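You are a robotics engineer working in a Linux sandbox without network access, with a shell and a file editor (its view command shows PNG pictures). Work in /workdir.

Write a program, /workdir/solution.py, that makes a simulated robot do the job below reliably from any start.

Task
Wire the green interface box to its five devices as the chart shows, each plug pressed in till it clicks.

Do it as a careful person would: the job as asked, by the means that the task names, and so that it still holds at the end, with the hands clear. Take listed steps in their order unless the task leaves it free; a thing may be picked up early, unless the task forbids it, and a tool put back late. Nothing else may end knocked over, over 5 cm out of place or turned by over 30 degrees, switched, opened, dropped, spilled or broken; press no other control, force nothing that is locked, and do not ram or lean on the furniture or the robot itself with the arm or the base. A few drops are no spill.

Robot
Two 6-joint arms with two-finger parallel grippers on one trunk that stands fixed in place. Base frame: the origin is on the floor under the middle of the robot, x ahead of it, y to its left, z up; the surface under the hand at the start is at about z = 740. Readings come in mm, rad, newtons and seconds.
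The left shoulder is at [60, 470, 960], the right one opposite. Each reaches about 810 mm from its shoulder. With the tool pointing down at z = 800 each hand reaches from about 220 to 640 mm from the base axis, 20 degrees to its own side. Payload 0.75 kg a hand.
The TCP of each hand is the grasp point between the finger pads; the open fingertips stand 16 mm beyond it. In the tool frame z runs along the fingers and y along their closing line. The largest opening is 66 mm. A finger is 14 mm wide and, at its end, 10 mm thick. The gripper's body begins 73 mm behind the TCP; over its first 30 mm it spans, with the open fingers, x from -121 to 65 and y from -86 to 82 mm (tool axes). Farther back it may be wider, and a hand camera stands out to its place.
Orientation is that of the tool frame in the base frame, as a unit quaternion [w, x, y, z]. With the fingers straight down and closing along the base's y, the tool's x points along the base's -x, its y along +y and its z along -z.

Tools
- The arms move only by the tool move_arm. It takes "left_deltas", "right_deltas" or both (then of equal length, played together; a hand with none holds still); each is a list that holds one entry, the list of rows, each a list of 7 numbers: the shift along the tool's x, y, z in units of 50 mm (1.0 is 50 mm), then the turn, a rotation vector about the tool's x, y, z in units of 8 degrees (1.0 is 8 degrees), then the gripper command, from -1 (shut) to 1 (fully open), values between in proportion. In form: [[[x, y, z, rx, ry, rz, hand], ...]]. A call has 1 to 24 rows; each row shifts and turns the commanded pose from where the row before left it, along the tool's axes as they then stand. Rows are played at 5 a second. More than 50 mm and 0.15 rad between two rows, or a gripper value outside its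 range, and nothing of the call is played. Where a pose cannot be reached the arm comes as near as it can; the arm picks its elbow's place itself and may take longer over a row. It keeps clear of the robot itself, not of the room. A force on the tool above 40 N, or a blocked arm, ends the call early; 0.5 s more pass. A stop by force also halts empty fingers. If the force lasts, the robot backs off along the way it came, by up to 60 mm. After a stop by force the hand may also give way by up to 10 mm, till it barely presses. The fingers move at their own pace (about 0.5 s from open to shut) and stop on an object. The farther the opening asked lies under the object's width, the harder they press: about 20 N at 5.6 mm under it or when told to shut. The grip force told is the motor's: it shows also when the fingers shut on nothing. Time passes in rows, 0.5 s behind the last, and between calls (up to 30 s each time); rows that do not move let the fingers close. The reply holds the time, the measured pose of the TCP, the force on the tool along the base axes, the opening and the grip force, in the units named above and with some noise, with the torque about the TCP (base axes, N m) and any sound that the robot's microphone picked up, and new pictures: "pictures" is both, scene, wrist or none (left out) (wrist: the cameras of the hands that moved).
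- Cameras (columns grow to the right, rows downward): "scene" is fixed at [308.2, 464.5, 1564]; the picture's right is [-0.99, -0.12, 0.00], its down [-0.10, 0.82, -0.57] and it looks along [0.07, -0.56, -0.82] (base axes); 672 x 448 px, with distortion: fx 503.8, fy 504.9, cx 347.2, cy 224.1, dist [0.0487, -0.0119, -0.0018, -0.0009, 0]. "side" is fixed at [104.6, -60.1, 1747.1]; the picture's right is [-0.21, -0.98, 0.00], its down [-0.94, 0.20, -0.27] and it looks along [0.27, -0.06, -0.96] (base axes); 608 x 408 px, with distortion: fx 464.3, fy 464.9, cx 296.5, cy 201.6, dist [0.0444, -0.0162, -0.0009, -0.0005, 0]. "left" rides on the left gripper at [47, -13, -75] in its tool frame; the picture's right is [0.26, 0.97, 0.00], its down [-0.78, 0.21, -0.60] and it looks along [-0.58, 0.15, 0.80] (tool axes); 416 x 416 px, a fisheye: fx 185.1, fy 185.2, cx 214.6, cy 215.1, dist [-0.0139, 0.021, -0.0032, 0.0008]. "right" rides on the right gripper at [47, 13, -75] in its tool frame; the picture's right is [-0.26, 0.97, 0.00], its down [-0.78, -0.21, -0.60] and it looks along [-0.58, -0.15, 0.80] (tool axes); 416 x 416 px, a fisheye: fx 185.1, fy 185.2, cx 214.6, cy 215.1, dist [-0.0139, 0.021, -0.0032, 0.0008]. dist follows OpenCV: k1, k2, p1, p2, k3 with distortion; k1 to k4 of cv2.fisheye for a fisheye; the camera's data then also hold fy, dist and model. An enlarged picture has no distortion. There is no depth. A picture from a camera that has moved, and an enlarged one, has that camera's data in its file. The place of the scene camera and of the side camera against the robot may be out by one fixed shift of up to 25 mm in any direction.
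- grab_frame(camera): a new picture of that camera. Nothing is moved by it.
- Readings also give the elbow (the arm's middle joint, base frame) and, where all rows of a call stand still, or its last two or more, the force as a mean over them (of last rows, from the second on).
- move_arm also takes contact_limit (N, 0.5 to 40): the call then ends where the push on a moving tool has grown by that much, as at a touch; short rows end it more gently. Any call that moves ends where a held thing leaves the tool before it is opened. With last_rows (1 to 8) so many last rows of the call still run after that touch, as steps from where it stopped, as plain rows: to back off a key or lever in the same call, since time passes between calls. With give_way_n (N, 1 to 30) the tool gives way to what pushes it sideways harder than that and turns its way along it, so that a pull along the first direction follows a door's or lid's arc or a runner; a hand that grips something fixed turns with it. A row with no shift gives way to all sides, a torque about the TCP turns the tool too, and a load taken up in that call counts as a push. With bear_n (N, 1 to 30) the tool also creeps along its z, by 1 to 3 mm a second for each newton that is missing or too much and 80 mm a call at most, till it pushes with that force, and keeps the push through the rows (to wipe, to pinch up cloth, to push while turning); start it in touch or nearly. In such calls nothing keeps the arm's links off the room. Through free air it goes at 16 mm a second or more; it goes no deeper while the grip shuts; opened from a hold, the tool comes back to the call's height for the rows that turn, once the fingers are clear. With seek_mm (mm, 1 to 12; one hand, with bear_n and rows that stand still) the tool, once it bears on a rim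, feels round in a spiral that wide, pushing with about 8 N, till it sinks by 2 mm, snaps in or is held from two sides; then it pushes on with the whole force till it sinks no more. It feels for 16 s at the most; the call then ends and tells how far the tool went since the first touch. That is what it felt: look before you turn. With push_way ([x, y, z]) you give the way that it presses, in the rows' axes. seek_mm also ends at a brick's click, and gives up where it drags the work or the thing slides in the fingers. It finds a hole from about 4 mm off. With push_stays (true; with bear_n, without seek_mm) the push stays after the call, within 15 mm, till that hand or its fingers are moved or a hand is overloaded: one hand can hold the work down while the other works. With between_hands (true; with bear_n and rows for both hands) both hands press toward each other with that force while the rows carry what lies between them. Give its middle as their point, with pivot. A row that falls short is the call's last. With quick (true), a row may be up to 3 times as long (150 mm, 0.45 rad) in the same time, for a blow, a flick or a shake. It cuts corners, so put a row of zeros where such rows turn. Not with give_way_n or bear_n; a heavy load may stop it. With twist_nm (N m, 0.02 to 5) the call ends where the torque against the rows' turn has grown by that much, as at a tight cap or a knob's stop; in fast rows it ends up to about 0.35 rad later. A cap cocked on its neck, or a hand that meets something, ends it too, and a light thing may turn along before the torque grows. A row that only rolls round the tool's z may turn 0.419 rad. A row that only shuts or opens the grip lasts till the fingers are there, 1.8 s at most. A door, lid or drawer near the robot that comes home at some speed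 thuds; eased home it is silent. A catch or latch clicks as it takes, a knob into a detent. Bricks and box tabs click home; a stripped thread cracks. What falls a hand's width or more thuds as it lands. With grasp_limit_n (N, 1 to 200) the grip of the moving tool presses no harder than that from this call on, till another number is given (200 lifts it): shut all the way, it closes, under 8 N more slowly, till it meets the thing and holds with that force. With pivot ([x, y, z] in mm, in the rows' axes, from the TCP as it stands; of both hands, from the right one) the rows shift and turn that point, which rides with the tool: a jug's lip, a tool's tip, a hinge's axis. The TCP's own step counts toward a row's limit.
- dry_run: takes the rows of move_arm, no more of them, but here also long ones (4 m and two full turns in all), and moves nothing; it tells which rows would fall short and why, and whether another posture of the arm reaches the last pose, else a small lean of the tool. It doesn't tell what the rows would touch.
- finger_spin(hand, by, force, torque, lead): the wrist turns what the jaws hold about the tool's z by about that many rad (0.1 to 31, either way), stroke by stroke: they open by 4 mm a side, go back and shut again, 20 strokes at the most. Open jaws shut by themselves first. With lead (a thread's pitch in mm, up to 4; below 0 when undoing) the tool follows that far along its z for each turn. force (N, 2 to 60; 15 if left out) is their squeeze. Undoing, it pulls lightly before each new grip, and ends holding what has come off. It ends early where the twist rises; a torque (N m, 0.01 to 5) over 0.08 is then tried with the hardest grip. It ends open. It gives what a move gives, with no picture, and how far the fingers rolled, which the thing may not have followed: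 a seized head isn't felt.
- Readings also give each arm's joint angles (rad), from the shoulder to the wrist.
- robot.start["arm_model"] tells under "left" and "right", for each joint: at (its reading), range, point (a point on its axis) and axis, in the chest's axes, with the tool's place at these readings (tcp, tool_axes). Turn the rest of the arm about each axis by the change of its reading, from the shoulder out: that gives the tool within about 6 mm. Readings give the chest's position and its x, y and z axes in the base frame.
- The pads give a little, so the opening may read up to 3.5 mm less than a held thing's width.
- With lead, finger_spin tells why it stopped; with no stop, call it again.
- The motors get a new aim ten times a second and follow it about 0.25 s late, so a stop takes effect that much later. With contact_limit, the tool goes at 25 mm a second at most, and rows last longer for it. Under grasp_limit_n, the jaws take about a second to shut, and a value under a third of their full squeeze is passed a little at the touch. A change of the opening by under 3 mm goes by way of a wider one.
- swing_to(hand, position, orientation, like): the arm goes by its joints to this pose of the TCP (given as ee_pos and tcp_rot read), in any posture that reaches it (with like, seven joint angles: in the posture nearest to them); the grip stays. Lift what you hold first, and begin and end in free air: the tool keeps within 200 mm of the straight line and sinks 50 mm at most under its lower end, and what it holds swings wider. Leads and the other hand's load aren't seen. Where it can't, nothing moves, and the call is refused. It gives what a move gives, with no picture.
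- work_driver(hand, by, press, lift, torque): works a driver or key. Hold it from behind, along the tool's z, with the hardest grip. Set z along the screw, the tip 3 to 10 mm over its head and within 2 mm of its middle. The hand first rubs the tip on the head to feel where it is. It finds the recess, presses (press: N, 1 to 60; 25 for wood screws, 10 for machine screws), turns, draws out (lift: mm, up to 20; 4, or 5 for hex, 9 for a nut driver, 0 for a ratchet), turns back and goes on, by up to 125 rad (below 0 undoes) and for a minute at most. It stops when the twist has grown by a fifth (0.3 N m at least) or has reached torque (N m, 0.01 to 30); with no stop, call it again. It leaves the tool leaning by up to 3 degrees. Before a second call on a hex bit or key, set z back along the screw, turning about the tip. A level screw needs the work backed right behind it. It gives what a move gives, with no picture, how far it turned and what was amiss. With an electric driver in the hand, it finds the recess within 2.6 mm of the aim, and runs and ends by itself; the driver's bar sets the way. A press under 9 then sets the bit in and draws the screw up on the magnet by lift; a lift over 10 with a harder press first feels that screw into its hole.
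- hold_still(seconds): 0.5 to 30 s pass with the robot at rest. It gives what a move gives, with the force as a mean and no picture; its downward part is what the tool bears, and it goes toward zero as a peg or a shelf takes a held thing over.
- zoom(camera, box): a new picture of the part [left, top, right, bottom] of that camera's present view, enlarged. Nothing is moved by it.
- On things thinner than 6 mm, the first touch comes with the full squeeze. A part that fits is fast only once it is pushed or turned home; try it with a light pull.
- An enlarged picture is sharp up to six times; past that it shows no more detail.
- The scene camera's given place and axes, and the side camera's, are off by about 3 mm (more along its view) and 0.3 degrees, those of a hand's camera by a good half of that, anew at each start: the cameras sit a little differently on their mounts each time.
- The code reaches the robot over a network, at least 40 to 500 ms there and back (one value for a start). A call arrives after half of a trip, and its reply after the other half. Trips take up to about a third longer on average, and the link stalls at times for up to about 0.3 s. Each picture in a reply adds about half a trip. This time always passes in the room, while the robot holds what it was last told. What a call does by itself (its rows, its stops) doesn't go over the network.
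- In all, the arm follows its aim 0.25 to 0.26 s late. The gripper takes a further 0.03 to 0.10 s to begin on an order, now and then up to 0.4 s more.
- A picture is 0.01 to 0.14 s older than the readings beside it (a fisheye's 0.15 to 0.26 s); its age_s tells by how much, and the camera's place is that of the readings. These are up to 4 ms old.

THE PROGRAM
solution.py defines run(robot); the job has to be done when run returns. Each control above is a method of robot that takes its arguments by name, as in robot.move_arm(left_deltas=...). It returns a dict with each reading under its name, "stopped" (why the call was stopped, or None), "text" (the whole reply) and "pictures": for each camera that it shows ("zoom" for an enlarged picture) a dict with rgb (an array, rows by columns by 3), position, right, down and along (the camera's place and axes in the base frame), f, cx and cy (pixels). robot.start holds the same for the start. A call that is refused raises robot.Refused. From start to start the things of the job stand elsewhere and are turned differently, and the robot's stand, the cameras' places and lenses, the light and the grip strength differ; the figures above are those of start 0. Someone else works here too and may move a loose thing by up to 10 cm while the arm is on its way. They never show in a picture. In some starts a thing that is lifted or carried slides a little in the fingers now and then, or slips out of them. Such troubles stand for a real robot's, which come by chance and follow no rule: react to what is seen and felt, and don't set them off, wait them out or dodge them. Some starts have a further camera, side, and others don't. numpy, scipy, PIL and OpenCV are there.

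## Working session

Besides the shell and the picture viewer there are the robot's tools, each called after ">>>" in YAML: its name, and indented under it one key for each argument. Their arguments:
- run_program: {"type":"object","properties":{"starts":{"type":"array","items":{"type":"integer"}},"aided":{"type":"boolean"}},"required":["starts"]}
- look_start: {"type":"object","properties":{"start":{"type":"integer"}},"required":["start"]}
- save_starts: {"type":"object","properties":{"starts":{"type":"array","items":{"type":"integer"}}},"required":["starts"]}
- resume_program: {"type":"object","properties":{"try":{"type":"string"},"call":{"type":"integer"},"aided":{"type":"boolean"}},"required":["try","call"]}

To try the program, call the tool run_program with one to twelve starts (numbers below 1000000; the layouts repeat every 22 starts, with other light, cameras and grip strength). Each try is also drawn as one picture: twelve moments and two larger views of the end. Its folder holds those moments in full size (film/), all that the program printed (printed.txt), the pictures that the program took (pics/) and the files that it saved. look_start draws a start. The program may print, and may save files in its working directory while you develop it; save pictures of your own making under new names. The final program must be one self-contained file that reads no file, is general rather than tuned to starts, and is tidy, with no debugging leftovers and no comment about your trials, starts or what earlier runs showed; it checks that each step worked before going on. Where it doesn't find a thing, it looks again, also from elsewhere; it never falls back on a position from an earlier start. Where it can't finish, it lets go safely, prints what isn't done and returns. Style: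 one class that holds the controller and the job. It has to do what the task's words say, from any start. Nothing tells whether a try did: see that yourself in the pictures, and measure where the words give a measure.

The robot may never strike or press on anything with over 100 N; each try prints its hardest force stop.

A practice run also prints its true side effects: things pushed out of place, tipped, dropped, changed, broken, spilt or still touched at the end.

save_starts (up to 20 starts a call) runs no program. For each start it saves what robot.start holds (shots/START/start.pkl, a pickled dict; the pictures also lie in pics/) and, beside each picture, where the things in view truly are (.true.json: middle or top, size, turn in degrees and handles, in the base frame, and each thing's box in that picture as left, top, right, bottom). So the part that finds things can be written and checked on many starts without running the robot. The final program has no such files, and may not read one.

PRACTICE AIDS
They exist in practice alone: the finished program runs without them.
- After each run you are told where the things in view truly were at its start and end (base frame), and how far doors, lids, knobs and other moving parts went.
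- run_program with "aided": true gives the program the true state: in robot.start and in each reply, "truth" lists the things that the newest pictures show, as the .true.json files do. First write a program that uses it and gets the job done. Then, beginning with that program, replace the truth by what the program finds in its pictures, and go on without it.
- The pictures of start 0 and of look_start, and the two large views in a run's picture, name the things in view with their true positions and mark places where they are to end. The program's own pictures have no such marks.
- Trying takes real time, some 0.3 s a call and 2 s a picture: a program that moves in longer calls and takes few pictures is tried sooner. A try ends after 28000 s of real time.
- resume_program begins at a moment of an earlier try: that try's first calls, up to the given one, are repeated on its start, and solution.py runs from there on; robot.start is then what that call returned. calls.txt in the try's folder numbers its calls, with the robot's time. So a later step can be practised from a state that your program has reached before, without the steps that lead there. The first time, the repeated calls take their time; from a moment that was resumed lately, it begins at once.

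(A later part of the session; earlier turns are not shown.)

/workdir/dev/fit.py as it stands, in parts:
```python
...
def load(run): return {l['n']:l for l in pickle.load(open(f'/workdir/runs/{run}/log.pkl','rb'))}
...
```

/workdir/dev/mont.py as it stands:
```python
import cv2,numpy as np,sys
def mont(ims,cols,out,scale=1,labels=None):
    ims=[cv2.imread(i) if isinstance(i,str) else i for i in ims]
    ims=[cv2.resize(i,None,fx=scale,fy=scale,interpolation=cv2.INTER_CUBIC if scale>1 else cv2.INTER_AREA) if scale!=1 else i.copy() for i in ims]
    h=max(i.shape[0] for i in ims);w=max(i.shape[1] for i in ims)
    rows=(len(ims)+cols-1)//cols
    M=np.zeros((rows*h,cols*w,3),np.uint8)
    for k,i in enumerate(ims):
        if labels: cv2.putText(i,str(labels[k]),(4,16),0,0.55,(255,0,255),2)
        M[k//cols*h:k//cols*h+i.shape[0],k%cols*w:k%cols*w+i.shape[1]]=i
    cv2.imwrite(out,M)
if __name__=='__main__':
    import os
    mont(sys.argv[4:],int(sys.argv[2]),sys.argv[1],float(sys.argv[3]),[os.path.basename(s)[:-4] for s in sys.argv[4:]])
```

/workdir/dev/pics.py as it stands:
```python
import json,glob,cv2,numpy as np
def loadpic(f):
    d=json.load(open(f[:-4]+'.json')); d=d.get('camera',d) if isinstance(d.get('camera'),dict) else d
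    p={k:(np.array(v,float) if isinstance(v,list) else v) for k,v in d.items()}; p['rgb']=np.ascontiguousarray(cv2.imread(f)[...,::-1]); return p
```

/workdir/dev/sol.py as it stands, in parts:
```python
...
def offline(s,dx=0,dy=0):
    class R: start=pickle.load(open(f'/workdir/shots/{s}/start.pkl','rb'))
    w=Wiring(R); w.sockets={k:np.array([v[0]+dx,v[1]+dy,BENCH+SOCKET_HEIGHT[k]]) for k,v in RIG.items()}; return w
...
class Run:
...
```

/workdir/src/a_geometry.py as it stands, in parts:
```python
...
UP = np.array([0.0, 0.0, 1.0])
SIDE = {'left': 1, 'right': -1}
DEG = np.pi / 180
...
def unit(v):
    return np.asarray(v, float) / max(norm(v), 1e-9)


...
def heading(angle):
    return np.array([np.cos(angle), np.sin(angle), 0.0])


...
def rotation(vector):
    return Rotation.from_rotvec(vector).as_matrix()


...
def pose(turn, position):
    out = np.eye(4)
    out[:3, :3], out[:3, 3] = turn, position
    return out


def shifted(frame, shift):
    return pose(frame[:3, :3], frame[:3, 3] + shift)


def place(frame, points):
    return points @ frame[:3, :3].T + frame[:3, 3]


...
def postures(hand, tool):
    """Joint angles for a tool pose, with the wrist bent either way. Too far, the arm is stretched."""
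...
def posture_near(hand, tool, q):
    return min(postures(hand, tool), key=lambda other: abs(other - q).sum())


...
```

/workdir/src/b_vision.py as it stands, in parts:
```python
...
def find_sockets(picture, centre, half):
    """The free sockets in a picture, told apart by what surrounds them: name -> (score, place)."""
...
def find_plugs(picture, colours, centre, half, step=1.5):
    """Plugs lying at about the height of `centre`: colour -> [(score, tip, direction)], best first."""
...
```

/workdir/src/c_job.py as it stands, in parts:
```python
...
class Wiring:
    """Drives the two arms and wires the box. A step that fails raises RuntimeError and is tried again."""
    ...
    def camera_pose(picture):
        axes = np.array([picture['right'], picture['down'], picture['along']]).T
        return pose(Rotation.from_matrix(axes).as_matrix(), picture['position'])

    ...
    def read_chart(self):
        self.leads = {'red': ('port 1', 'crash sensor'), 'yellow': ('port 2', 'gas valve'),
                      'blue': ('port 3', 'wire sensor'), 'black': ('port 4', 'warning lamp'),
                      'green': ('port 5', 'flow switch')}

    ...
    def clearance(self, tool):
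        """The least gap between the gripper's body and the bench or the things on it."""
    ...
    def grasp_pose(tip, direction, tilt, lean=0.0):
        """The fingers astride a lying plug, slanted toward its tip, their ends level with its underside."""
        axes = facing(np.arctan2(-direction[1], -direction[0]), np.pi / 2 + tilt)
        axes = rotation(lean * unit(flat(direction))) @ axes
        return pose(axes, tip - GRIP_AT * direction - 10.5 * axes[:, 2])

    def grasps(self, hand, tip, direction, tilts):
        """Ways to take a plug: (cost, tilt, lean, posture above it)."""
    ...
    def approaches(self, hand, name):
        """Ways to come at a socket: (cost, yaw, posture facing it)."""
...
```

View /workdir/start0/pics/000_scene.png

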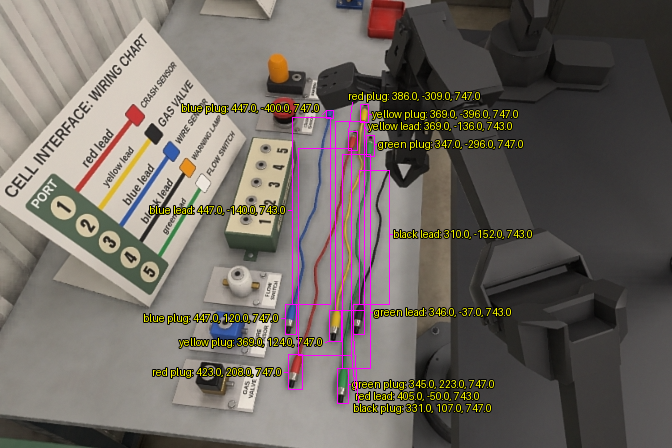

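```bash
cd /workdir; ls runs/015_start6 runs/015_start6/film; cat runs/015_start6/printed.txt | head; python3 -c "
import json
d=json.load(open('shots/6/pics/000_side.true.json')) if __import__('os').path.exists('shots/6/pics/000_side.true.json') else json.load(open('shots/6/pics/000_scene.true.json'))
for t in d['things']: print({k:v for k,v in t.items() if k!='box'})
"; ls shots/*/pics/000_side.png | wc -l
```

```text
runs/015_start6:
calls.txt
dev.txt
film
film.png
log.pkl
pics
printed.txt
solution.py
state_129.pkl
state_14.pkl
state_214.pkl
state_287.pkl

runs/015_start6/film:
00_0s.png
01_17s.png
02_36s.png
03_58s.png
04_76s.png
05_94s.png
06_112s.png
07_133s.png
08_159s.png
09_197s.png
10_231s.png
11_257s.png
FAILED RuntimeError('no hand can take the red plug to crash sensor')
3 plugged; setbacks 0 real 659s
{'name': 'yellow lead', 'centre': [369.0, -36.0, 743.0], 'corners': [[369.0, 199.0, 747.0], [369.0, -271.0, 747.0], [369.0, -271.0, 747.0], [369.0, 199.0, 747.0]], 'top_z': 748.0}
{'name': 'yellow plug', 'centre': [369.0, 224.0, 747.0], 'size': [15.0, 15.0, 53.0], 'yaw': 180.0, 'tilt': 90, 'foot_top_z': [740.0, 755.0]}
{'name': 'yellow plug', 'centre': [369.0, -296.0, 747.0], 'size': [15.0, 15.0, 53.0], 'yaw': 1.0, 'tilt': 90, 'foot_top_z': [740.0, 755.0]}
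{'name': 'blue lead', 'centre': [447.0, -40.0, 743.0], 'corners': [[447.0, 195.0, 747.0], [447.0, -275.0, 747.0], [447.0, -275.0, 747.0], [447.0, 195.0, 747.0]], 'top_z': 748.0}
{'name': 'blue plug', 'centre': [447.0, 220.0, 747.0], 'size': [15.0, 15.0, 53.0], 'yaw': 2.0, 'tilt': 90, 'foot_top_z': [740.0, 755.0]}
{'name': 'blue plug', 'centre': [447.0, -300.0, 747.0], 'size': [15.0, 15.0, 53.0], 'yaw': 2.0, 'tilt': 90, 'foot_top_z': [740.0, 755.0]}
{'name': 'green lead', 'centre': [269.0, -12.0, 743.0], 'corners': [[269.0, 224.0, 747.0], [269.0, -247.0, 747.0], [269.0, -247.0, 747.0], [269.0, 224.0, 747.0]], 'top_z': 748.0}
{'name': 'green plug', 'centre': [269.0, 248.0, 747.0], 'size': [15.0, 15.0, 53.0], 'yaw': 180.0, 'tilt': 90, 'foot_top_z': [740.0, 755.0]}
{'name': 'green plug', 'centre': [269.0, -271.0, 747.0], 'size': [15.0, 15.0, 53.0], 'yaw': 2.0, 'tilt': 90, 'foot_top_z': [740.0, 755.0]}
{'name': 'red lead', 'centre': [410.0, 13.0, 743.0], 'corners': [[406.0, 248.0, 747.0], [415.0, -222.0, 747.0], [415.0, -222.0, 747.0], [406.0, 248.0, 747.0]], 'top_z': 748.0}
{'name': 'red plug', 'centre': [405.0, 273.0, 747.0], 'size': [15.0, 15.0, 53.0], 'yaw': 179.0, 'tilt': 90, 'foot_top_z': [740.0, 755.0]}
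{'name': 'red plug', 'centre': [416.0, -246.0, 747.0], 'size': [15.0, 15.0, 53.0], 'yaw': 1.0, 'tilt': 90, 'foot_top_z': [740.0, 755.0]}
{'name': 'black lead', 'centre': [344.0, 38.0, 743.0], 'corners': [[343.0, 273.0, 747.0], [347.0, -197.0, 747.0], [347.0, -197.0, 747.0], [343.0, 273.0, 747.0]], 'top_z': 748.0}
{'name': 'black plug', 'centre': [343.0, 298.0, 747.0], 'size': [15.0, 15.0, 53.0], 'yaw': -180.0, 'tilt': 90, 'foot_top_z': [739.0, 756.0]}
{'name': 'black plug', 'centre': [347.0, -221.0, 747.0], 'size': [15.0, 15.0, 53.0], 'yaw': 0.0, 'tilt': 90, 'foot_top_z': [739.0, 756.0]}
26
```

View /workdir/runs/015_start6/film.png

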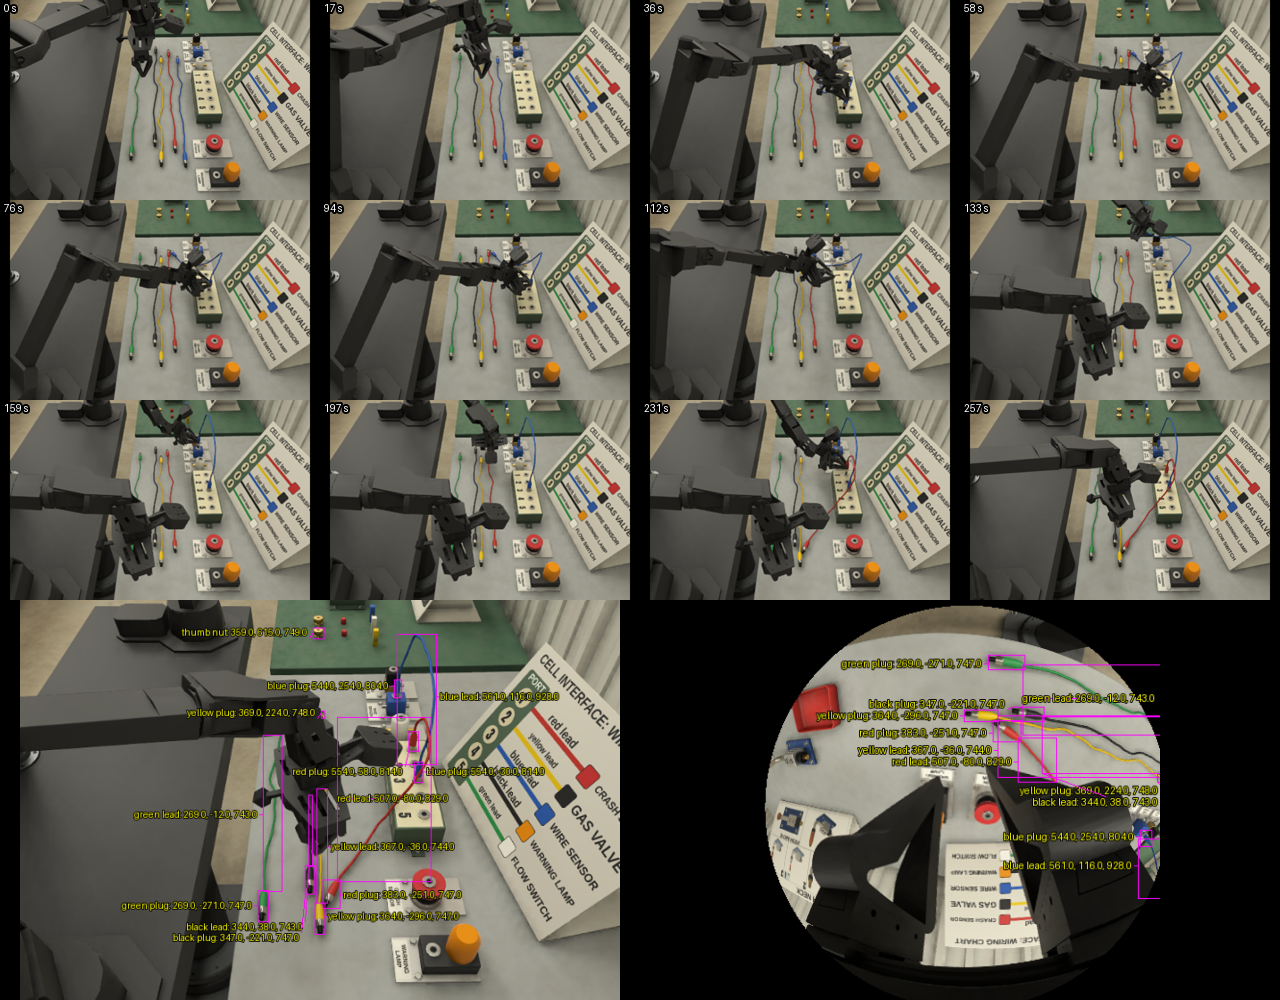

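```bash
cd /workdir; sed -n '1,140p' runs/015_start6/dev.txt | cut -c1-170 | grep -v "fit_plug" | sed -n '20,110p'
```

```text
19 move r p [442.4, -261.1, 800.9] F [2, 1, 4] w 23.5 
19       miss [-0.1  0.4  0.5]
21 move r p [443.7, -278.0, 768.8] F [0, 2, 4] w 23.5 
21       miss [-0.   0.  -1.4]
23 move r p [444.1, -286.1, 757.5] F [-3, -1, 3] w 23.5 
23       miss [ 0.1 -0.6 -0.6]
24 move r p [445.4, -286.3, 755.1] F [5, 7, 8] w 24.0 
24       miss [1.7 2.  3.8]
25 move r p [443.3, -286.2, 755.0] F [3, 5, 9] w 13.6 
26 move r p [443.3, -287.8, 793.4] F [9, 7, -6] w 13.6 
26       miss [-0.3 -1.6 -1.6]
28 move r p [443.2, -288.3, 862.8] F [0, 0, -7] w 13.6 
28       miss [-0.  -0.5 -0.7]
28 PICKED [29.9 -0.5 29.5] 30.2
28 INSERT right blue port 3 cost 0.3 yaw 16 [ 0.9  0.6  1.4 -0.9  0.6  1.2]
29 swin r p [487.2, -230.6, 855.7] F [-8, -7, 1] w 13.6 
30 swin r p [516.1, -145.2, 870.6] F [-6, -6, 2] w 13.6 
31 swin r p [513.0, -47.6, 898.0] F [-5, -7, 2] w 13.7 
32     find_socket_again #10 0.46 d[ 5. -1.  0.]
33     fit_ring #11 q0.63 at [553.2 -33.9 794.6] d[ 3.8  0.6 -4.4] n[ 2.1 -4.6]
34 move r p [544.9, -40.4, 866.0] F [0, 1, 3] w 13.9 
34       miss [-1.   1.7 -1.3]
35     fit_ring #12 q0.67 at [556.3 -37.9 794.4] d[ 3.  -4.  -0.2] n[ 2.2 -4.8]
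35       GAUGE across [-4.3  5.4] h 30.5 tilt [-0.1 -1. ] held [30.  -0.7 29.2] 29.6
36 move r p [547.1, -45.2, 847.5] F [-3, -3, 2] w 13.9 
36       miss [-0.7 -0.9 -1.3]
37     fit_ring #13 q0.60 at [557.8 -41.2 793.4] d[ 1.5 -3.3 -1. ] n[ 4.  -4.8]
37       GAUGE across [-2.7  2.4] h 13.1 tilt [0.1 0.5] held [30.3 -0.6 29. ] 29.1
38 move r p [550.5, -46.6, 843.0] F [-7, -7, 5] w 13.9 
38       miss [0.8 0.3 1.9]
39     fit_ring #14 q0.57 at [558.1 -40.5 795. ] d[0.3 0.7 1.6] n[ 3.9 -5. ]
39       GAUGE across [ 0.3 -0.3] h 7.4 tilt [0.5 1.1] held [30.2 -0.6 28.9] 29.5
40 move r p [551.3, -47.4, 837.7] F [-5, -8, 5] w 13.9 
40       miss [ 1.5 -1.6  0. ]
41     fit_ring #15 q0.66 at [558.2 -41.  795.2] d[ 0.  -0.5  0.2] n[ 3.8 -5.1]
41       GAUGE across [ 1.1 -1.2] h 1.9 tilt [0.8 0.7] held [30.5 -0.6 28.6] 28.9
42 move r p [550.8, -46.1, 837.9] F [-4, -4, 4] w 13.9 
42       miss [0.6 0.4 0.1]
43     fit_ring #16 q0.68 at [557.9 -41.  795.1] d[-0.3  0.1 -0.2] n[ 3.9 -5.1]
43       GAUGE across [0.7 0.4] h 2.2 tilt [0.4 0.8] held [30.5 -0.6 28.5] 28.8
44 move r p [550.3, -46.4, 837.0] F [8, 8, -6] w 13.9 
44       miss [ 0.2  0.1 -0.9]
45     fit_ring #17 q0.72 at [558.1 -41.4 795.1] d[ 0.2 -0.4  0. ] n[ 3.8 -5.1]
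45       GAUGE across [-0.8  0.5] h 1.2 tilt [ 0.4 -0.7] held [30.9 -0.4 27.8] 27.4
46 move r p [550.4, -46.2, 837.0] F [-5, -3, 3] w 13.9 
46       miss [-0.8  0.6  0.1]
47     fit_ring #18 q0.71 at [558.1 -41.2 794.9] d[-0.1  0.2 -0.2] n[ 3.8 -5.1]
47       GAUGE across [-0.9  0.4] h 1.3 tilt [ 0.6 -1.1] held [31.  -0.3 27.7] 27.1
48 move r p [550.5, -46.1, 836.9] F [-10, -8, 6] w 13.9 
48       miss [-0.8  0.5 -0. ]
49     fit_ring #19 q0.72 at [558.  -41.2 794.9] d[-0.1 -0.   0. ] n[ 3.9 -5.1]
49       GAUGE across [-0.7  0.5] h 1.3 tilt [ 0.6 -0.9] held [31.  -0.4 27.6] 27.3
50 move r p [551.8, -45.6, 835.4] F [-9, -9, 8] w 13.7 
50       miss [1.3 0.5 4.4]
51     fit_ring #20 q0.71 at [557.8 -41.4 795.2] d[-0.1 -0.2  0.2] n[ 3.3 -5.1]
51       GAUGE across [-0.1  0.5] h -0.4 tilt [ 1.3 -2.8] held [31.7 -0.5 26.4] 25.0
52 move r p [552.9, -45.2, 834.0] F [-8, -5, 8] w 13.7 
52       miss [1.7 0.4 2.8]
53     fit_ring #21 q0.72 at [557.5 -41.9 795. ] d[-0.4 -0.5 -0.2] n[ 3.6 -5.4]
53       GAUGE across [0.5 0.7] h -1.3 tilt [ 2.4 -4.1] held [32.2 -0.5 25. ] 22.8
54 move r p [553.0, -47.9, 841.5] F [6, 8, -8] w 13.7 
54       miss [-0.9 -2.1 -5.8]
55     fit_ring #22 q0.58 at [558.1 -40.8 795.4] d[0.6 1.  0.4] n[ 4.  -5.2]
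55       GAUGE across [ 0.3 -2.5] h 6.1 tilt [ 2.4 -2.4] held [31.6 -0.4 25.9] 24.7
56 move r p [553.6, -48.3, 844.3] F [3, 2, 2] w 13.7 
56       miss [ 2.5 -0.9  2.2]
57     fit_ring #23 q0.59 at [558.7 -40.9 795.8] d[ 0.6 -0.1  0.4] n[ 3.5 -5.1]
57       GAUGE across [ 1.8 -0.7] h 9.0 tilt [-0.5  0.1] held [31.6 -0.4 25.9] 25.0
58 move r p [550.9, -47.7, 839.2] F [-1, -3, 3] w 13.7 
58       miss [-0.4 -0.7  0.7]
59     fit_ring #24 q0.70 at [557.9 -42.2 794.7] d[-0.8 -1.3 -1.1] n[ 3.6 -5.1]
59       GAUGE across [0.7 0.8] h 4.7 tilt [-0.1 -0.2] held [31.6 -0.6 26.3] 24.5
60 move r p [549.6, -46.6, 838.2] F [1, 0, 4] w 13.7 
60       miss [-0.4  1.7  0.7]
61     fit_ring #25 q0.68 at [557.8 -42.  794.6] d[-0.   0.3 -0.1] n[ 3.9 -5. ]
61       GAUGE across [-0.4  1.5] h 3.6 tilt [-0.2 -0.3] held [31.6 -0.6 26.3] 24.1
62 move r p [548.8, -47.1, 836.8] F [7, 8, -5] w 13.7 
62       miss [-1.2  0.9 -0.6]
63     fit_ring #26 q0.75 at [558.  -42.9 794.8] d[ 0.1 -0.9  0.2] n[ 3.9 -5.1]
63       GAUGE across [-2.2  1.7] h 1.8 tilt [ 0.1 -1.4] held [32.1 -0.4 25.5] 22.9
64 move r p [550.3, -48.1, 836.2] F [-7, -6, 2] w 13.7 
64       miss [-0.8  0.7 -0.3]
65     fit_ring #27 q0.79 at [558.3 -43.4 794.2] d[ 0.3 -0.5 -0.6] n[ 4.3 -4.8]
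65       GAUGE across [-1.2  1.2] h 1.9 tilt [-0.1 -1.5] held [32.1 -0.4 25.4] 22.8
66 move r p [550.8, -48.2, 836.1] F [-4, -4, 3] w 13.7 
66       miss [-0.8  1.   0.1]
67     fit_ring #28 q0.74 at [558.  -42.9 795. ] d[-0.3  0.5  0.9] n[ 3.9 -4.8]
67       GAUGE across [-0.2  0.5] h 1.0 tilt [-0.1 -1.6] held [32.  -0.4 25.7] 22.9
68 move r p [551.3, -48.1, 834.5] F [-6, -3, 7] w 13.9 
68       miss [0.9 0.2 4. ]
69     fit_ring #29 q0.71 at [557.9 -43.1 795.1] d[-0.1 -0.2  0.1] n[ 3.9 -5.2]
```

```bash
cd /workdir; grep -l "seek_mm\|bear_n" runs/*/solution.py; for r in runs/0{04,05,06,07,08,09,10,11,12,14}_start0; do echo "== $r"; grep -c . $r/calls.txt; grep -i "seek\|bear" $r/calls.txt | cut -c1-250 | head -3;  grep -i "felt\|seek\|snap" $r/printed.txt | cut -c1-330 | head -4; done
```

```text
runs/009_start0/solution.py
== runs/004_start0
17
== runs/005_start0
20
== runs/006_start0
38
== runs/007_start0
140
== runs/008_start0
57
== runs/009_start0
52
== runs/010_start0
61
== runs/011_start0
104
== runs/012_start0
73
61  p [553.9, -27.8, 823.7] err [10.4  3.1 13.7] [-0.6 -1.4  0.1] F [-2.5, 5.6, 14.1] w 14.1 20.3  heard: snap
== runs/014_start0
133
```

```bash
cd /workdir; grep -n "GAUGE\|SEATED\|snap\|INSERT" runs/015_start6/dev.txt | sed 's/ \+/ /g' | cut -d: -f2- | cut -c1-130 | sed -n '15,200p'
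```

```text
61 GAUGE across [-0.4 1.5] h 3.6 tilt [-0.2 -0.3] held [31.6 -0.6 26.3] 24.1
63 GAUGE across [-2.2 1.7] h 1.8 tilt [ 0.1 -1.4] held [32.1 -0.4 25.5] 22.9
65 GAUGE across [-1.2 1.2] h 1.9 tilt [-0.1 -1.5] held [32.1 -0.4 25.4] 22.8
67 GAUGE across [-0.2 0.5] h 1.0 tilt [-0.1 -1.6] held [32. -0.4 25.7] 22.9
69 GAUGE across [0.7 0.7] h -0.6 tilt [ 0.1 -1.2] held [32.1 -0.5 25.7] 23.0
71 GAUGE across [-0.2 0.4] h -0.9 tilt [ 0.5 -1.1] held [32.3 -0.5 25. ] 22.3
73 GAUGE across [-0.4 -0.8] h 1.4 tilt [-0.8 2.9] held [30.5 0. 28.9] 27.7
75 GAUGE across [ 1. -6.] h 6.5 tilt [0.2 2.7] held [30. -0. 29.] 30.3
77 GAUGE across [ 3.7 -1.6] h 7.7 tilt [-0.7 2.7] held [30. 0.1 28.8] 30.3
79 GAUGE across [2.2 1.8] h 3.7 tilt [-0.7 2.8] held [29.9 -0.1 29.2] 30.1
81 GAUGE across [1.3 0.9] h 1.9 tilt [-0.3 1.4] held [30.3 -0.1 28.8] 28.8
83 GAUGE across [-0.6 0.5] h 0.2 tilt [ 0.2 -0.5] held [31. -0.2 27.3] 26.7
85 GAUGE across [0.3 0.5] h -1.5 tilt [ 0.8 -1. ] held [31.3 -0.5 26.8] 25.8
87 GAUGE across [-1.2 -0.3] h 5.9 tilt [ 0.8 -0.9] held [31. -0.6 27.3] 26.4
89 GAUGE across [-1.1 1.1] h 8.0 tilt [-0.1 -0.4] held [31. -0.6 27.4] 26.2
91 GAUGE across [-0.7 0.3] h 8.3 tilt [-0.6 0.4] held [31. -0.6 27.3] 26.4
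93 GAUGE across [-0.6 -1.4] h 1.2 tilt [-0.2 -1.1] held [31.4 -0.5 26.9] 24.8
95 GAUGE across [ 0.4 -0.2] h 1.5 tilt [-0.5 -0.9] held [31.2 -0.2 27.3] 25.5
97 GAUGE across [-0.2 0.6] h 1.0 tilt [-0.5 -0.5] held [31.3 -0.2 27.2] 25.6
99 GAUGE across [-0.4 0.4] h 1.1 tilt [-1. -0.3] held [31.3 -0.2 27.2] 25.6
101 GAUGE across [-0.2 0.4] h 0.1 tilt [-1.1 0.8] held [31. -0.3 27.8] 26.5
103 GAUGE across [-0.1 0.4] h -1.4 tilt [-1.3 1.5] held [30.9 -0.3 27.8] 26.8
105 GAUGE across [-0.9 -2.1] h 3.7 tilt [-1.3 3.9] held [29.7 -0.5 29.8] 30.0
107 GAUGE across [ 0.1 -3.6] h 7.5 tilt [-0. 0.6] held [29.9 -0.4 29.3] 30.4
109 GAUGE across [ 1.4 -0.9] h 7.1 tilt [-0.4 0.5] held [29.8 -0.4 29.3] 30.2
111 GAUGE across [-0. 0.2] h 3.3 tilt [-0.6 0.4] held [29.8 -0.5 29.5] 30.4
113 GAUGE across [-0. 0.4] h -1.5 tilt [ 0.2 -0.2] held [30.1 -0.5 29.2] 29.3
115 GAUGE across [-0.2 0.7] h -3.0 tilt [ 1.1 -0.7] held [30.4 -0.6 28.7] 28.5
121 move r p [549.3, -46.4, 826.4] F [9, 6, 11] w 13.7 heard: snap
122 GAUGE across [0.4 0.6] h -9.8 tilt [ 0.5 -0.3] held [29.7 -0.6 29.6] 29.2
126 SEATED port 3 click bias [array([0.4, 0.6, 0. ])]
143 INSERT left blue wire sensor cost 0.0 yaw 8 [ 0.7 0.4 1.9 -1.2 0.6 1.7]
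150 GAUGE across [ 2.8 -9.9] h 36.0 tilt [ 0.7 -2.7] held [31.2 1.3 30.5] 29.0
152 GAUGE across [ 0.7 -3.1] h 16.1 tilt [0.6 0.5] held [31.3 1.3 30.4] 28.9
154 GAUGE across [-0.4 -2.1] h 6.6 tilt [-0.3 0.3] held [31.3 1.3 30.3] 29.2
156 GAUGE across [-0.8 -2.1] h 3.9 tilt [-0.2 1.1] held [31.2 1.3 30.2] 29.7
158 GAUGE across [-0.9 -0. ] h 2.4 tilt [-0.1 1. ] held [31.2 1.3 30.3] 29.6
160 GAUGE across [-0.6 0.9] h 1.4 tilt [0.2 1.1] held [31.2 1.2 30.2] 29.6
162 GAUGE across [0.8 1.7] h 2.6 tilt [0.2 1.2] held [31.2 1.2 30.1] 29.9
164 GAUGE across [ 0.7 -0.8] h 2.1 tilt [0.2 1.1] held [31.2 1.3 30.2] 29.7
166 GAUGE across [ 1. -0.8] h 3.1 tilt [-0. 1.8] held [31.3 1.2 29.9] 30.1
168 GAUGE across [-0.6 0.6] h 2.2 tilt [0.1 1.4] held [31.2 1.2 30.1] 29.8
170 GAUGE across [-0.1 -1.8] h 0.3 tilt [0.7 1. ] held [31.5 1.2 29.8] 29.0
173 GAUGE across [2.3 1. ] h 7.6 tilt [0.8 3.8] held [30.4 0.8 31.8] 31.9
175 GAUGE across [0.1 1.8] h 5.4 tilt [-0. 0.4] held [30.4 0.8 31.9] 32.1
177 GAUGE across [0.5 1.9] h 4.0 tilt [0.4 0.5] held [30.3 0.8 31.9] 32.3
179 GAUGE across [-0.4 -0.2] h 3.7 tilt [0.2 0.8] held [30.2 0.8 31.9] 32.5
181 GAUGE across [-0.8 -0.8] h 1.0 tilt [0.6 0.4] held [30.4 0.8 31.6] 32.1
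183 GAUGE across [-0.4 -1.2] h 0.9 tilt [0.6 0.2] held [30.4 0.9 31.7] 31.9
185 GAUGE across [-0.8 -0.3] h 0.5 tilt [ 0.7 -0.4] held [30.5 0.9 31.6] 31.5
187 GAUGE across [ 1.4 -0. ] h -0.6 tilt [0.5 1.5] held [30. 0.6 32.3] 33.1
189 GAUGE across [ 1.3 -0.2] h -2.4 tilt [0.1 3.1] held [29.6 0.7 32.9] 34.4
191 GAUGE across [0.6 6.3] h 5.2 tilt [-1.1 6.3] held [27.6 0.2 35.5] 39.0
193 GAUGE across [-1.4 6. ] h 6.0 tilt [-0.7 0.4] held [27.6 0.2 35.6] 39.0
195 GAUGE across [ 1.2 -0.3] h 4.4 tilt [-0.6 0.7] held [27.5 0.3 35.6] 39.5
197 GAUGE across [ 2.2 -0.7] h 3.2 tilt [-0.7 0.8] held [27.4 0.4 35.8] 39.4
199 GAUGE across [-0.7 -0. ] h 0.3 tilt [-0.1 -2.8] held [28.4 0.3 35.5] 36.0
201 GAUGE across [1.8 0.3] h -2.4 tilt [-0.9 -1. ] held [27.7 1.1 36.3] 38.0
203 GAUGE across [2.2 0.5] h -3.2 tilt [-0.9 -2.1] held [28.5 1.5 35.1] 36.3
209 move l p [518.5, 252.4, 813.7] F [-1, 2, 11] w 13.9 heard: snap
210 GAUGE across [2.3 0.4] h -11.1 tilt [-2.2 1.3] held [26.8 1.2 36.4] 40.5
214 SEATED wire sensor click bias [array([ 2.3, 0.4, -0.1])]
228 INSERT left red port 1 cost 0.2 yaw -8 [ 0.9 0.7 1.3 -0.9 0.7 1.3]
235 GAUGE across [ 1.8 -5.5] h 37.5 tilt [ 0.6 -1.2] held [30.4 1. 27.9] 31.6
237 GAUGE across [-2.9 -5. ] h 15.5 tilt [0.5 0.4] held [30.5 1. 27.8] 31.6
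239 GAUGE across [-2. -2.3] h 6.8 tilt [-0.2 1.3] held [30.7 0.9 27.3] 31.6
241 GAUGE across [-0.7 0.2] h 2.0 tilt [-0.2 2.1] held [30.6 0.9 27.4] 32.0
243 GAUGE across [-0.9 1. ] h 1.1 tilt [0.1 2.4] held [30.6 0.9 27.2] 32.3
245 GAUGE across [ 0.7 -0.4] h 1.7 tilt [-0.2 2.3] held [30.6 0.9 27.4] 32.1
247 GAUGE across [ 2.5 -1.7] h 2.8 tilt [-0.1 2.6] held [30.6 0.9 27.5] 31.9
249 GAUGE across [ 0.8 -0.7] h 13.8 tilt [0.7 2.9] held [30.6 0.9 27.6] 31.6
251 GAUGE across [ 0.4 -1.7] h 7.2 tilt [1.4 3.2] held [30.7 0.9 27.4] 31.5
253 GAUGE across [-0.3 -2. ] h 5.5 tilt [1.3 3.7] held [30.6 0.9 27.3] 31.9
255 GAUGE across [-0.7 1.3] h 0.0 tilt [1. 3.7] held [30.5 0.9 27.5] 32.1
258 GAUGE across [-0.5 -1.5] h 8.7 tilt [1.4 2.9] held [30.8 0.9 27.2] 31.0
260 GAUGE across [-1.9 2.2] h 6.2 tilt [-0.7 0.9] held [30.9 0.8 26.9] 31.6
262 GAUGE across [-0.4 0.4] h 5.7 tilt [-0.6 0.6] held [30.8 0.8 26.9] 31.6
264 GAUGE across [ 0.4 -0.7] h 4.5 tilt [-0.7 0.4] held [30.8 0.8 27. ] 31.5
266 GAUGE across [ 1.4 -1.3] h 3.2 tilt [-0.2 0.8] held [30.7 0.9 27.2] 31.8
268 GAUGE across [-1.5 0.1] h -0.3 tilt [-0.5 -0.2] held [31. 0.8 26.6] 31.1
270 GAUGE across [-0. -0.4] h -0.4 tilt [-0.3 -0.7] held [31.3 0.8 26.1] 30.2
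272 GAUGE across [-0.2 -0.5] h -2.6 tilt [-0.3 -1. ] held [31.3 0.8 26.2] 29.9
279 move l p [534.0, 59.1, 822.3] F [5, -3, 13] w 13.6 heard: snap
280 GAUGE across [ 0.8 -0.6] h -11.4 tilt [0.6 0.1] held [30.3 0.4 28. ] 31.4
284 SEATED port 1 click bias [array([ 2.3, -0.3, -0.1])]
```

```bash
cd /workdir; grep -n "seek_mm\|bear_n" runs/009_start0/solution.py; tail -32 runs/009_start0/printed.txt | cut -c1-420; echo; tail -14 runs/009_start0/calls.txt | cut -c1-200
```

```text
7:    r=b.call('move_arm',left_deltas=[[[0,0,0,0,0,0,-1]]*4],bear_n=20,seek_mm=5,push_way=ax.tolist()); b.show(h,r['clock'])
49 67.0 p [546.5, -26.3, 831.2] err [-3.1  6.3 -8. ] [-0.6 -2.4 -0.3] F [-8.0, 10.7, 16.4] w 14.2 19.8  the left tool went since the first touch: [-3.1, 1.9, -3.8]
51 69.1 p [547.0, -26.7, 831.2] err [-2.6  5.9 -8. ] [-0.6 -2.4 -0.3] F [-5.9, 8.3, 15.3] w 14.1 19.6 

39 41.5 s move_arm
40 41.6 s zoom
41 43.4 s move_arm
42 43.7 s zoom
43 45.3 s move_arm
44 45.7 s zoom
45 47.1 s move_arm
46 48.2 s move_arm
47 49.4 s move_arm
48 49.8 s zoom
49 67.0 s move_arm
50 67.3 s zoom
51 69.1 s move_arm
52 69.4 s zoom
```

```bash
cd /workdir/dev; cat > t12.py <<'E'
from sol import *
r=Run('015')
np.set_printoptions(precision=1,suppress=True,linewidth=220,formatter={'float':lambda v:f'{v:5.1f}'})
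for l in r.log:
    if l[0]=='steer' and (34<=l[1]<=66 or 149<=l[1]<=170):
        _,n,h,q,t,q1,c,k=l
        print(n,'T' if k.get('touching') else ' ','want',(t-q)*1e3,'got',(q1-q)*1e3,'lag',(c-q1)*1e3)
E
python3 t12.py
```

```text
34   want [-30.9 107.1  51.3 -719.2 -149.9 756.9] got [-31.0 108.8  50.2 -716.4 -158.6 756.9] lag [ -4.7 -10.6  -1.0 -20.8   3.3  15.4]
36   want [ -4.9  36.3   7.2 -118.7  12.4 119.8] got [ -5.1  35.8  15.4 -139.3  13.3 141.4] lag [ -4.6 -10.1  -9.1  -0.2   5.8  -6.2]
38   want [ -8.3  12.9  -5.6  -7.5 -10.5  10.6] got [ -7.8  11.9 -10.4   4.0  -8.9  -8.8] lag [ -5.1  -9.1 -17.1 -11.6   0.8  13.2]
40   want [  2.0  11.9  -2.2 -18.3   2.9  21.6] got [  0.5  13.3  -4.9 -10.1   8.8  17.9] lag [  4.9 -10.5 -14.4 -19.9  -1.7  17.0]
42   want [  3.2   0.2  -1.1   4.6   2.4  -2.9] got [  0.7   0.0   0.9 -12.5  -3.5  17.5] lag [  7.5 -10.4 -16.4   4.1   4.2  -3.4]
44   want [  0.5  -2.1   4.3  -4.0   0.8   4.8] got [  1.1   1.0   1.9  -3.4   3.2   8.3] lag [  7.0 -35.7   0.4   3.5   5.2  -6.9]
46   want [ -1.8   0.6  -0.9  -0.9  -1.4  -0.2] got [ -1.0  -0.4  -1.3   6.3  -4.3 -10.0] lag [ -2.3 -13.3 -12.0  -3.8   4.7   2.9]
48   want [ -1.8   1.0  -1.7  -0.1  -1.5  -1.1] got [ -0.0   0.6  -0.8   0.5  -0.0  -0.5] lag [ -4.7 -10.5 -15.1  -4.3   3.3   2.3]
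50 T want [ -0.5  13.3  -3.2 -21.1   1.3  23.1] got [  0.0   8.1  -4.2 -24.6   5.7  22.6] lag [ -5.2  -5.3 -14.0  -7.1   3.5   2.8]
52 T want [ -0.0   8.4  -0.0 -17.0   1.5  18.9] got [  2.2   9.1  -5.5 -18.9  13.0  15.0] lag [ -7.4  -6.0  -8.6  -9.2  -3.5   6.6]
54   want [ -2.9 -29.3   5.3  44.7  -6.4 -51.9] got [ -4.1 -22.2   8.5  41.9  -8.0 -60.0] lag [ -6.2 -39.0  -4.2  -1.8  -1.9  -4.0]
56   want [  5.7   2.7  32.3 -173.8  32.0 197.6] got [  1.0   0.8  27.8 -167.2  28.5 196.2] lag [  7.0 -14.9   0.3 -15.3   5.1   7.5]
58   want [  5.0  11.5   1.0 -16.4   7.7  22.3] got [  4.9   8.0   7.2 -26.8   9.4  30.5] lag [  7.1  -9.8  -5.9  -4.9   3.3  -0.7]
60   want [  0.4   1.2   5.0 -10.2   2.4  11.9] got [  3.8   2.7   0.6  -5.7   5.7   7.8] lag [  3.7 -11.4  -1.6  -9.4  -0.1   3.4]
62   want [ -2.6  -0.5   4.5  -9.7  -0.4   9.2] got [ -0.2   0.2   5.5 -12.3   0.1   9.9] lag [ -7.2 -34.2  -2.6  -6.8  -0.6   2.7]
64   want [ -5.6   1.1  -1.1  -6.5  -3.9   3.2] got [ -5.9   0.1   0.8 -12.0  -9.7   7.4] lag [ -6.8 -13.8 -17.2  -1.2   2.2  -1.6]
66   want [ -3.4   0.1   0.6  -5.2  -2.1   3.4] got [ -1.9  -0.2  -1.7   4.6  -5.6  -7.0] lag [ -8.4 -13.4  -2.5 -11.1   5.6   8.8]
149   want [-14.6  69.9 133.4 -608.3  -3.3 675.3] got [-12.3  67.3 127.0 -594.6  -9.2 662.4] lag [ -5.1  -6.2   5.5 -28.3   6.0  24.9]
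151   want [  5.6  61.5  46.3 -168.1  74.5 196.3] got [  1.1  62.5  48.7 -180.7  75.4 211.0] lag [  7.9  -7.2   3.2 -15.7   8.5  10.2]
153   want [ -3.1  21.6   0.9 -16.4   3.8  13.2] got [  0.6  22.6   2.4 -20.8   7.5  14.0] lag [ -4.3  -8.2   1.7 -11.3   4.7   9.4]
155   want [ -4.6   8.9   2.8 -17.3   2.3  17.8] got [ -4.5   9.3   2.0 -19.6   3.2  17.7] lag [ -4.4  -8.6   2.5  -9.0   3.9  10.2]
157   want [ -5.8   1.8   2.2 -10.6  -1.1   7.5] got [ -6.4   1.4   4.1 -12.6  -6.0   8.6] lag [ -3.9  -8.3   0.6  -7.0   5.4   9.1]
159   want [ -1.5   1.3  -2.8  -0.0  -1.3  -1.7] got [ -0.6  -0.2  -0.6   1.9  -0.1   4.0] lag [ -4.8  -6.8 -14.3  -8.9   4.2   3.4]
161   want [  0.9   1.8  -4.5   3.8  -0.7  -4.0] got [ -0.5   0.6  -7.3  13.0  -2.5 -11.7] lag [  5.9  -5.6 -11.5  -9.7   6.0   6.7]
163   want [  5.0   0.5  -1.8   7.0   1.9  -3.5] got [  4.2   2.0  -4.0   6.8   1.2  -4.2] lag [  6.9  -7.1  -9.3  -9.5   9.5   7.4]
165   want [ -0.4  -1.8   4.4  -3.2   0.8   3.8] got [  0.1  -0.1   1.6  -5.0   6.8  -0.6] lag [ -2.0 -30.9   6.3 -14.5   3.5  14.1]
167   want [  0.1  -2.0   5.4  -3.4   1.4   4.6] got [ -0.3  -2.8   9.2  -9.9  -1.0  13.1] lag [ -1.6 -32.0   2.5  -8.0   5.9   5.6]
169 T want [  1.3  21.0  -6.5 -13.6   6.6  19.6] got [  1.4  13.6  -4.5 -14.1  10.0  24.3] lag [  5.6  -2.6 -12.2  -7.5   2.5   4.9]
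```

```bash
cd /workdir/dev; tail -12 ../runs/015_start6/dev.txt | cut -c1-200; cat > t13.py <<'E'
from sol import *
w=offline(6)
def why(hand,tip,d,tilt,lean):
    tool=w.grasp_pose(tip,d,tilt,lean); above=shifted(tool,-110*tool[:3,2]); out=[]
    for q in postures(hand,tool):
        st=[q,posture_near(hand,above,q),posture_near(hand,shifted(tool,110*UP),q)]
        out.append((np.round(q,2).tolist(),round(min(map(leeway,st)),2),round(min(s[4]*np.sign(q[4]) for s in st),2)))
    return round(w.clearance(tool)),out
d=heading(-120*DEG); tip=np.array([383,-251,747.])+27*d
for t in (27,21,10,0): print(t,why('right',tip,d,t*DEG,0))
# feasibility map: for each place, which directions (every 15 deg) can be grasped at tilt>=21
for y in (-400,-300,-200,-100,0):
    row=[]
    for x in (260,320,380,440):
        s=''
        for a in range(-180,180,15):
            d=heading(a*DEG); tip=np.array([x,y,747.])+27*d
            s+='#' if w.grasps('right',tip,d,(27*DEG,21*DEG)) else ('+' if w.grasps('right',tip,d,(10*DEG,0,-10*DEG)) else '.')
        row.append(s[:6]+'|'+s[6:12]+'|'+s[12:18]+'|'+s[18:])
    print(y,*row,sep='   ')
E
python3 t13.py
```

```text
    try: w.work()
         ~~~~~~^^
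  File "solution.py", line 977, in work
    self.connect(colour)
    ~~~~~~~~~~~~^^^^^^^^
  File "solution.py", line 1024, in connect
    say('CONNECT', colour, f"t={self.state['clock']:.0f}"); return super().connect(colour)
                                                                   ~~~~~~~~~~~~~~~^^^^^^^^
  File "solution.py", line 957, in connect
    raise RuntimeError(f'no hand can take the {colour} plug to {name}')
RuntimeError: no hand can take the red plug to crash sensor

27 (17, [([0.69, 0.79, 1.49, -0.17, 1.31, -0.28], np.float64(0.43), np.float64(1.31)), ([0.69, 0.79, 1.49, 2.98, -1.31, 2.86], np.float64(0.06), np.float64(1.31))])
21 (20, [([0.67, 0.72, 1.59, -0.14, 1.18, -0.3], np.float64(0.5), np.float64(1.18)), ([0.67, 0.72, 1.59, 3.0, -1.18, 2.84], np.float64(0.03), np.float64(1.18))])
10 (28, [([0.64, 0.61, 1.77, -0.09, 0.92, -0.35], np.float64(0.61), np.float64(0.92)), ([0.64, 0.61, 1.77, 3.06, -0.92, 2.79], np.float64(-0.02), np.float64(0.92))])
0 (46, [([0.6, 0.53, 1.92, 0.0, 0.69, -0.44], np.float64(0.69), np.float64(0.69)), ([0.6, 0.53, 1.92, -3.14, -0.69, 2.7], np.float64(-0.09), np.float64(0.69))])
-400   ######|######|######|######   ######|######|######|######   ######|######|######|######   ######|######|######|######
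-300   ######|######|######|######   ######|######|######|######   ######|######|######|######   ######|######|######|####++
-200   ######|######|######|######   ######|######|######|######   #+++##|######|######|######   ##+++#|######|######|######
-100   ######|######|######|######   ######|######|######|######   +++++#|######|######|#####+   ++++++|+#####|######|###+#+
0   ###+++|+#####|######|######   #+++++|++####|######|######   ++++++|+++###|######|####++   ++++++|++++##|######|##++++
```

```bash
cd /workdir/dev; cat > t14.py <<'E'
from sol import *
w=offline(6); w.__dict__.update(pickle.load(open('../runs/015_start6/state_287.pkl','rb')))
print(w.loose['red']); print({k:np.round(v) .tolist() for k,v in w.sockets.items()})
p=w.loose['red'][0]
for h in SIDE: print(h,len(w.grasps(h,*p[1:],(27*DEG,21*DEG))),len(w.approaches(h,'crash sensor')))
for t in (27,21,10,0): print(w.clearance(w.grasp_pose(p[1],p[2],t*DEG)))
E
python3 t14.py; grep "find_plugs\|find_sockets" ../runs/015_start6/dev.txt | cut -c1-260
```

```text
[(0.8476787805557251, array([ 374.1, -262.1,  747.4]), array([-0.5, -0.9,  0. ]))]
{'gas valve': [537.0, 324.0, 805.0], 'wire sensor': [544.0, 236.0, 790.0], 'flow switch': [551.0, 145.0, 795.0], 'crash sensor': [541.0, -253.0, 791.0], 'warning lamp': [516.0, -355.0, 777.0], 'port 1': [557.0, 54.0, 799.0], 'port 2': [550.0, 10.0, 799.0], 'port 3': [544.0, -34.0, 799.0], 'port 4': [538.0, -76.0, 799.0], 'port 5': [532.0, -117.0, 799.0]}
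left 0 0
right 0 16
-9.929493239184502
-3.054849885007002
24.34213417400406
39.85000000000002
3     find_sockets #0 ge49(537,324) wr48(544,236) fh50(551,145)
6     find_sockets #1 cr39(541,-253) wp29(516,-355)
8     find_sockets #2 p135(557,54) p237(550,10) p339(544,-34) p440(538,-76) p539(532,-117) cr30(505,-236) wr20(577,270) fh30(563,171)
11     find_plugs #3 red84(393,272,90) yel93(360,224,90) yel16(492,278,-128) blu91(437,222,90) bla84(332,294,90) bla22(521,37,68) bla19(499,196,-105) gre83(261,245,90)
14     find_plugs #4 red84(389,-266,-98) yel72(340,-311,-98) yel17(324,-227,128) blu75(413,-318,-98) bla87(326,-236,-98) bla30(475,-282,-135) bla24(517,-5,68) bla20(514,-38,-75) gre78(245,-278,-98)
17     find_plugs #5 blu83(434,-323,-98)
129     find_plugs #54 blu81(416,272,120)
132     find_plugs #55 blu79(409,277,120) blu37(496,260,-173)
217     find_plugs #90 red86(388,282,98)
287     find_plugs #117 red85(374,-262,-120)
```

```bash
cd /workdir/dev; cat pics.py; ls ../runs/013_start6/pics; python3 -c "
import json;print(json.load(open('../runs/013_start6/pics/'+sorted(f for f in __import__('os').listdir('../runs/013_start6/pics') if f.endswith('json') and not f.startswith('000'))[0])))"; tail -25 ../runs/013_start6/solution.py | cut -c1-200
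```

```text
import json,glob,cv2,numpy as np
def loadpic(f):
    d=json.load(open(f[:-4]+'.json')); d=d.get('camera',d) if isinstance(d.get('camera'),dict) else d
    p={k:(np.array(v,float) if isinstance(v,list) else v) for k,v in d.items()}; p['rgb']=np.ascontiguousarray(cv2.imread(f)[...,::-1]); return p
000_left.json
000_left.png
000_right.json
000_right.png
000_scene.json
000_scene.png
000_side.json
000_side.png
003_left.json
003_left.png
004_zoom.json
004_zoom.png
005_right.json
005_right.png
006_zoom.json
006_zoom.png
010_left.json
010_left.png
011_zoom.json
011_zoom.png
012_right.json
012_right.png
013_zoom.json
013_zoom.png
{'position': [340.1, 268.4, 1031.4], 'right': [-0.2577, 0.9663, 0.0041], 'down': [0.7595, 0.1999, 0.6191], 'along': [0.5974, 0.1626, -0.7854], 'f': 185.1, 'cx': 214.6, 'cy': 215.1, 'fy': 185.2, 'dist': [-0.0139, 0.021, -0.0032, 0.0008], 'model': 'fisheye', 'age_s': 0.223}
import sys; sys.path.insert(0,'/workdir/dev')
from fit2 import *
def view(h,x,y,z,pitch):
    R=grasp_R([-1,0,0],-np.radians(pitch)); return pose(R,np.array([x,y,z])-R@[47,13*SIDE[h],-75])
def run(robot):
    b=B(robot)
    def go(h,T): b.swing(h,T,like=max(ik(h,T),key=lambda q:-abs(q[4])))
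    def zoomat(h,pic,P,half):
        c=np.clip(project(pic,P),half,415-half); b.zoom(h,[int(v) for v in c],half)
    def grab(h): return b.call('grab_frame',camera=h)['pictures'][h]
    for h in SIDE: go(h,view(h,340,-270*SIDE[h],1040,3))
    for h in SIDE: p=grab(h); zoomat(h,p,[340,-270*SIDE[h],747],100)
    for h in SIDE: go(h,view(h,465,-250*SIDE[h],1040,15))
    for h in SIDE: p=grab(h); zoomat(h,p,[530,-270*SIDE[h],795],110)
    go('right',view('right',300,-560,1060,0))
    h='left'; go(h,view(h,465,0,1040,15)); p=grab(h); zoomat(h,p,[530,-60,795],110)
    go(h,view(h,420,0,1060,60)); p=grab(h); zoomat(h,p,[730,-50,880],110)
    b.save()
```

```bash
cd /workdir/dev; cat > t15.py <<'E'
from sol import *
from scipy.optimize import least_squares
OFF={0:(0,-100),2:(0,-100),5:(-50,-100),9:(-50,-100),11:(0,-50),8:(0,50)}
np.set_printoptions(precision=1,suppress=True,linewidth=220,formatter={'float':lambda v:f'{v:5.1f}'})
for s in range(2,14):
    w=offline(s,*OFF.get(s,(0,0))); w.read_chart()
    th=[t for f in glob.glob(f'/workdir/shots/{s}/pics/*.true.json') for t in json.load(open(f))['things'] if t['name'].endswith('plug')]
    out=[]
    for f in ('003_left','010_left','005_right','012_right'):
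        h=f[4:]; p=loadpic(f'/workdir/runs/013_start{s}/pics/{f}.png'); y=270*SIDE[h]; pairs=[]
        for c,pl in find_plugs(p,list(w.leads),np.array([340,y,747.4]),(200,250)).items():
            for q in pl:
                if q[0]<.5: continue
                m=q[1]-26.5*q[2]; t=min((np.array(t['centre']) for t in th if t['name'].startswith(c)),key=lambda t:norm(t-m))
                if norm(t-m)<60: pairs.append((m,t))
        for n,(sc,pt) in find_sockets(p,np.array([530,y,795.]),(120,330)).items():
            if norm(pt-w.sockets[n])<60: pairs.append((pt,w.sockets[n]))
        C=Wiring.camera_pose(p); T=C@inv(w.mount[h])
        def res(x):
            D=T@pose(rotation(x[:3]*DEG),x[3:])@inv(T); e=place(D,p['position'])
            r=[(unit(D[:3,:3]@(m-p['position']))-unit(t-e))*300/1.5 for m,t in pairs]
            return np.r_[np.ravel(r),x[:3]/5,x[3:]/5]
        r=least_squares(res,np.zeros(6),loss='soft_l1'); out.append(f'{len(pairs):2d}{r.x[:3]}')
    print(f'{s:2d}',' '.join(out))
E
python3 t15.py
```

```text
 2  6[ -1.5  -0.2   2.1]  3[ -0.1  -0.0   2.0]  6[ -2.3   0.9  -0.3] 10[ -1.4   1.9   0.9]
 3  7[ -3.2  -0.4   1.9]  4[ -2.6   0.8   2.0]  7[  2.5  -0.4   0.3]  3[  1.8   0.2   0.8]
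 4  7[  0.4  -1.1  -1.4]  4[  0.8  -0.6  -1.3]  7[  3.4  -1.8  -3.1]  3[  2.5  -0.2  -2.5]
 5  4[ -2.9   0.4  -1.5]  1[ -1.5  -0.9   0.0]  6[ -1.0   1.1   1.2]  2[  0.3  -0.6   3.9]
 6  7[ -5.2   0.7   1.5]  4[ -4.5   1.0   2.2]  6[  3.2  -2.0  -6.5]  3[  1.1  -0.2  -5.6]
 7  7[  0.4  -1.6  -2.5]  5[  0.5  -0.1  -2.5]  7[  0.4  -2.6  -3.9]  3[ -0.8  -0.4  -3.0]
 8  8[  1.8  -0.6  -1.2]  4[  1.2  -0.2  -1.2]  6[  1.6  -2.2  -0.0]  4[  0.6  -1.0   0.8]
 9  5[ -0.2  -1.2  -0.4]  1[  0.7  -1.3  -1.2]  6[ -1.7  -0.1  -2.9]  7[ -1.4   0.2  -2.4]
10  6[ -0.6   1.7  -3.8]  6[ -1.6   2.4  -4.0]  7[ -1.8  -0.4   1.0]  3[ -2.0   0.6   2.1]
11  6[ -2.1  -0.4   0.9]  4[ -1.6  -0.3   1.4]  7[ -1.0   0.5   0.1]  8[ -1.1   2.3   0.7]
12  7[ -0.2  -1.9  -0.5]  5[ -0.4  -0.6  -0.8]  7[ -0.7   0.2  -4.6]  4[ -0.9   1.8  -3.7]
13  7[ -0.7  -0.5  -2.9]  4[ -0.4   0.8  -2.4]  7[ -1.7  -0.8   3.1]  4[ -2.1   0.6   2.7]
```

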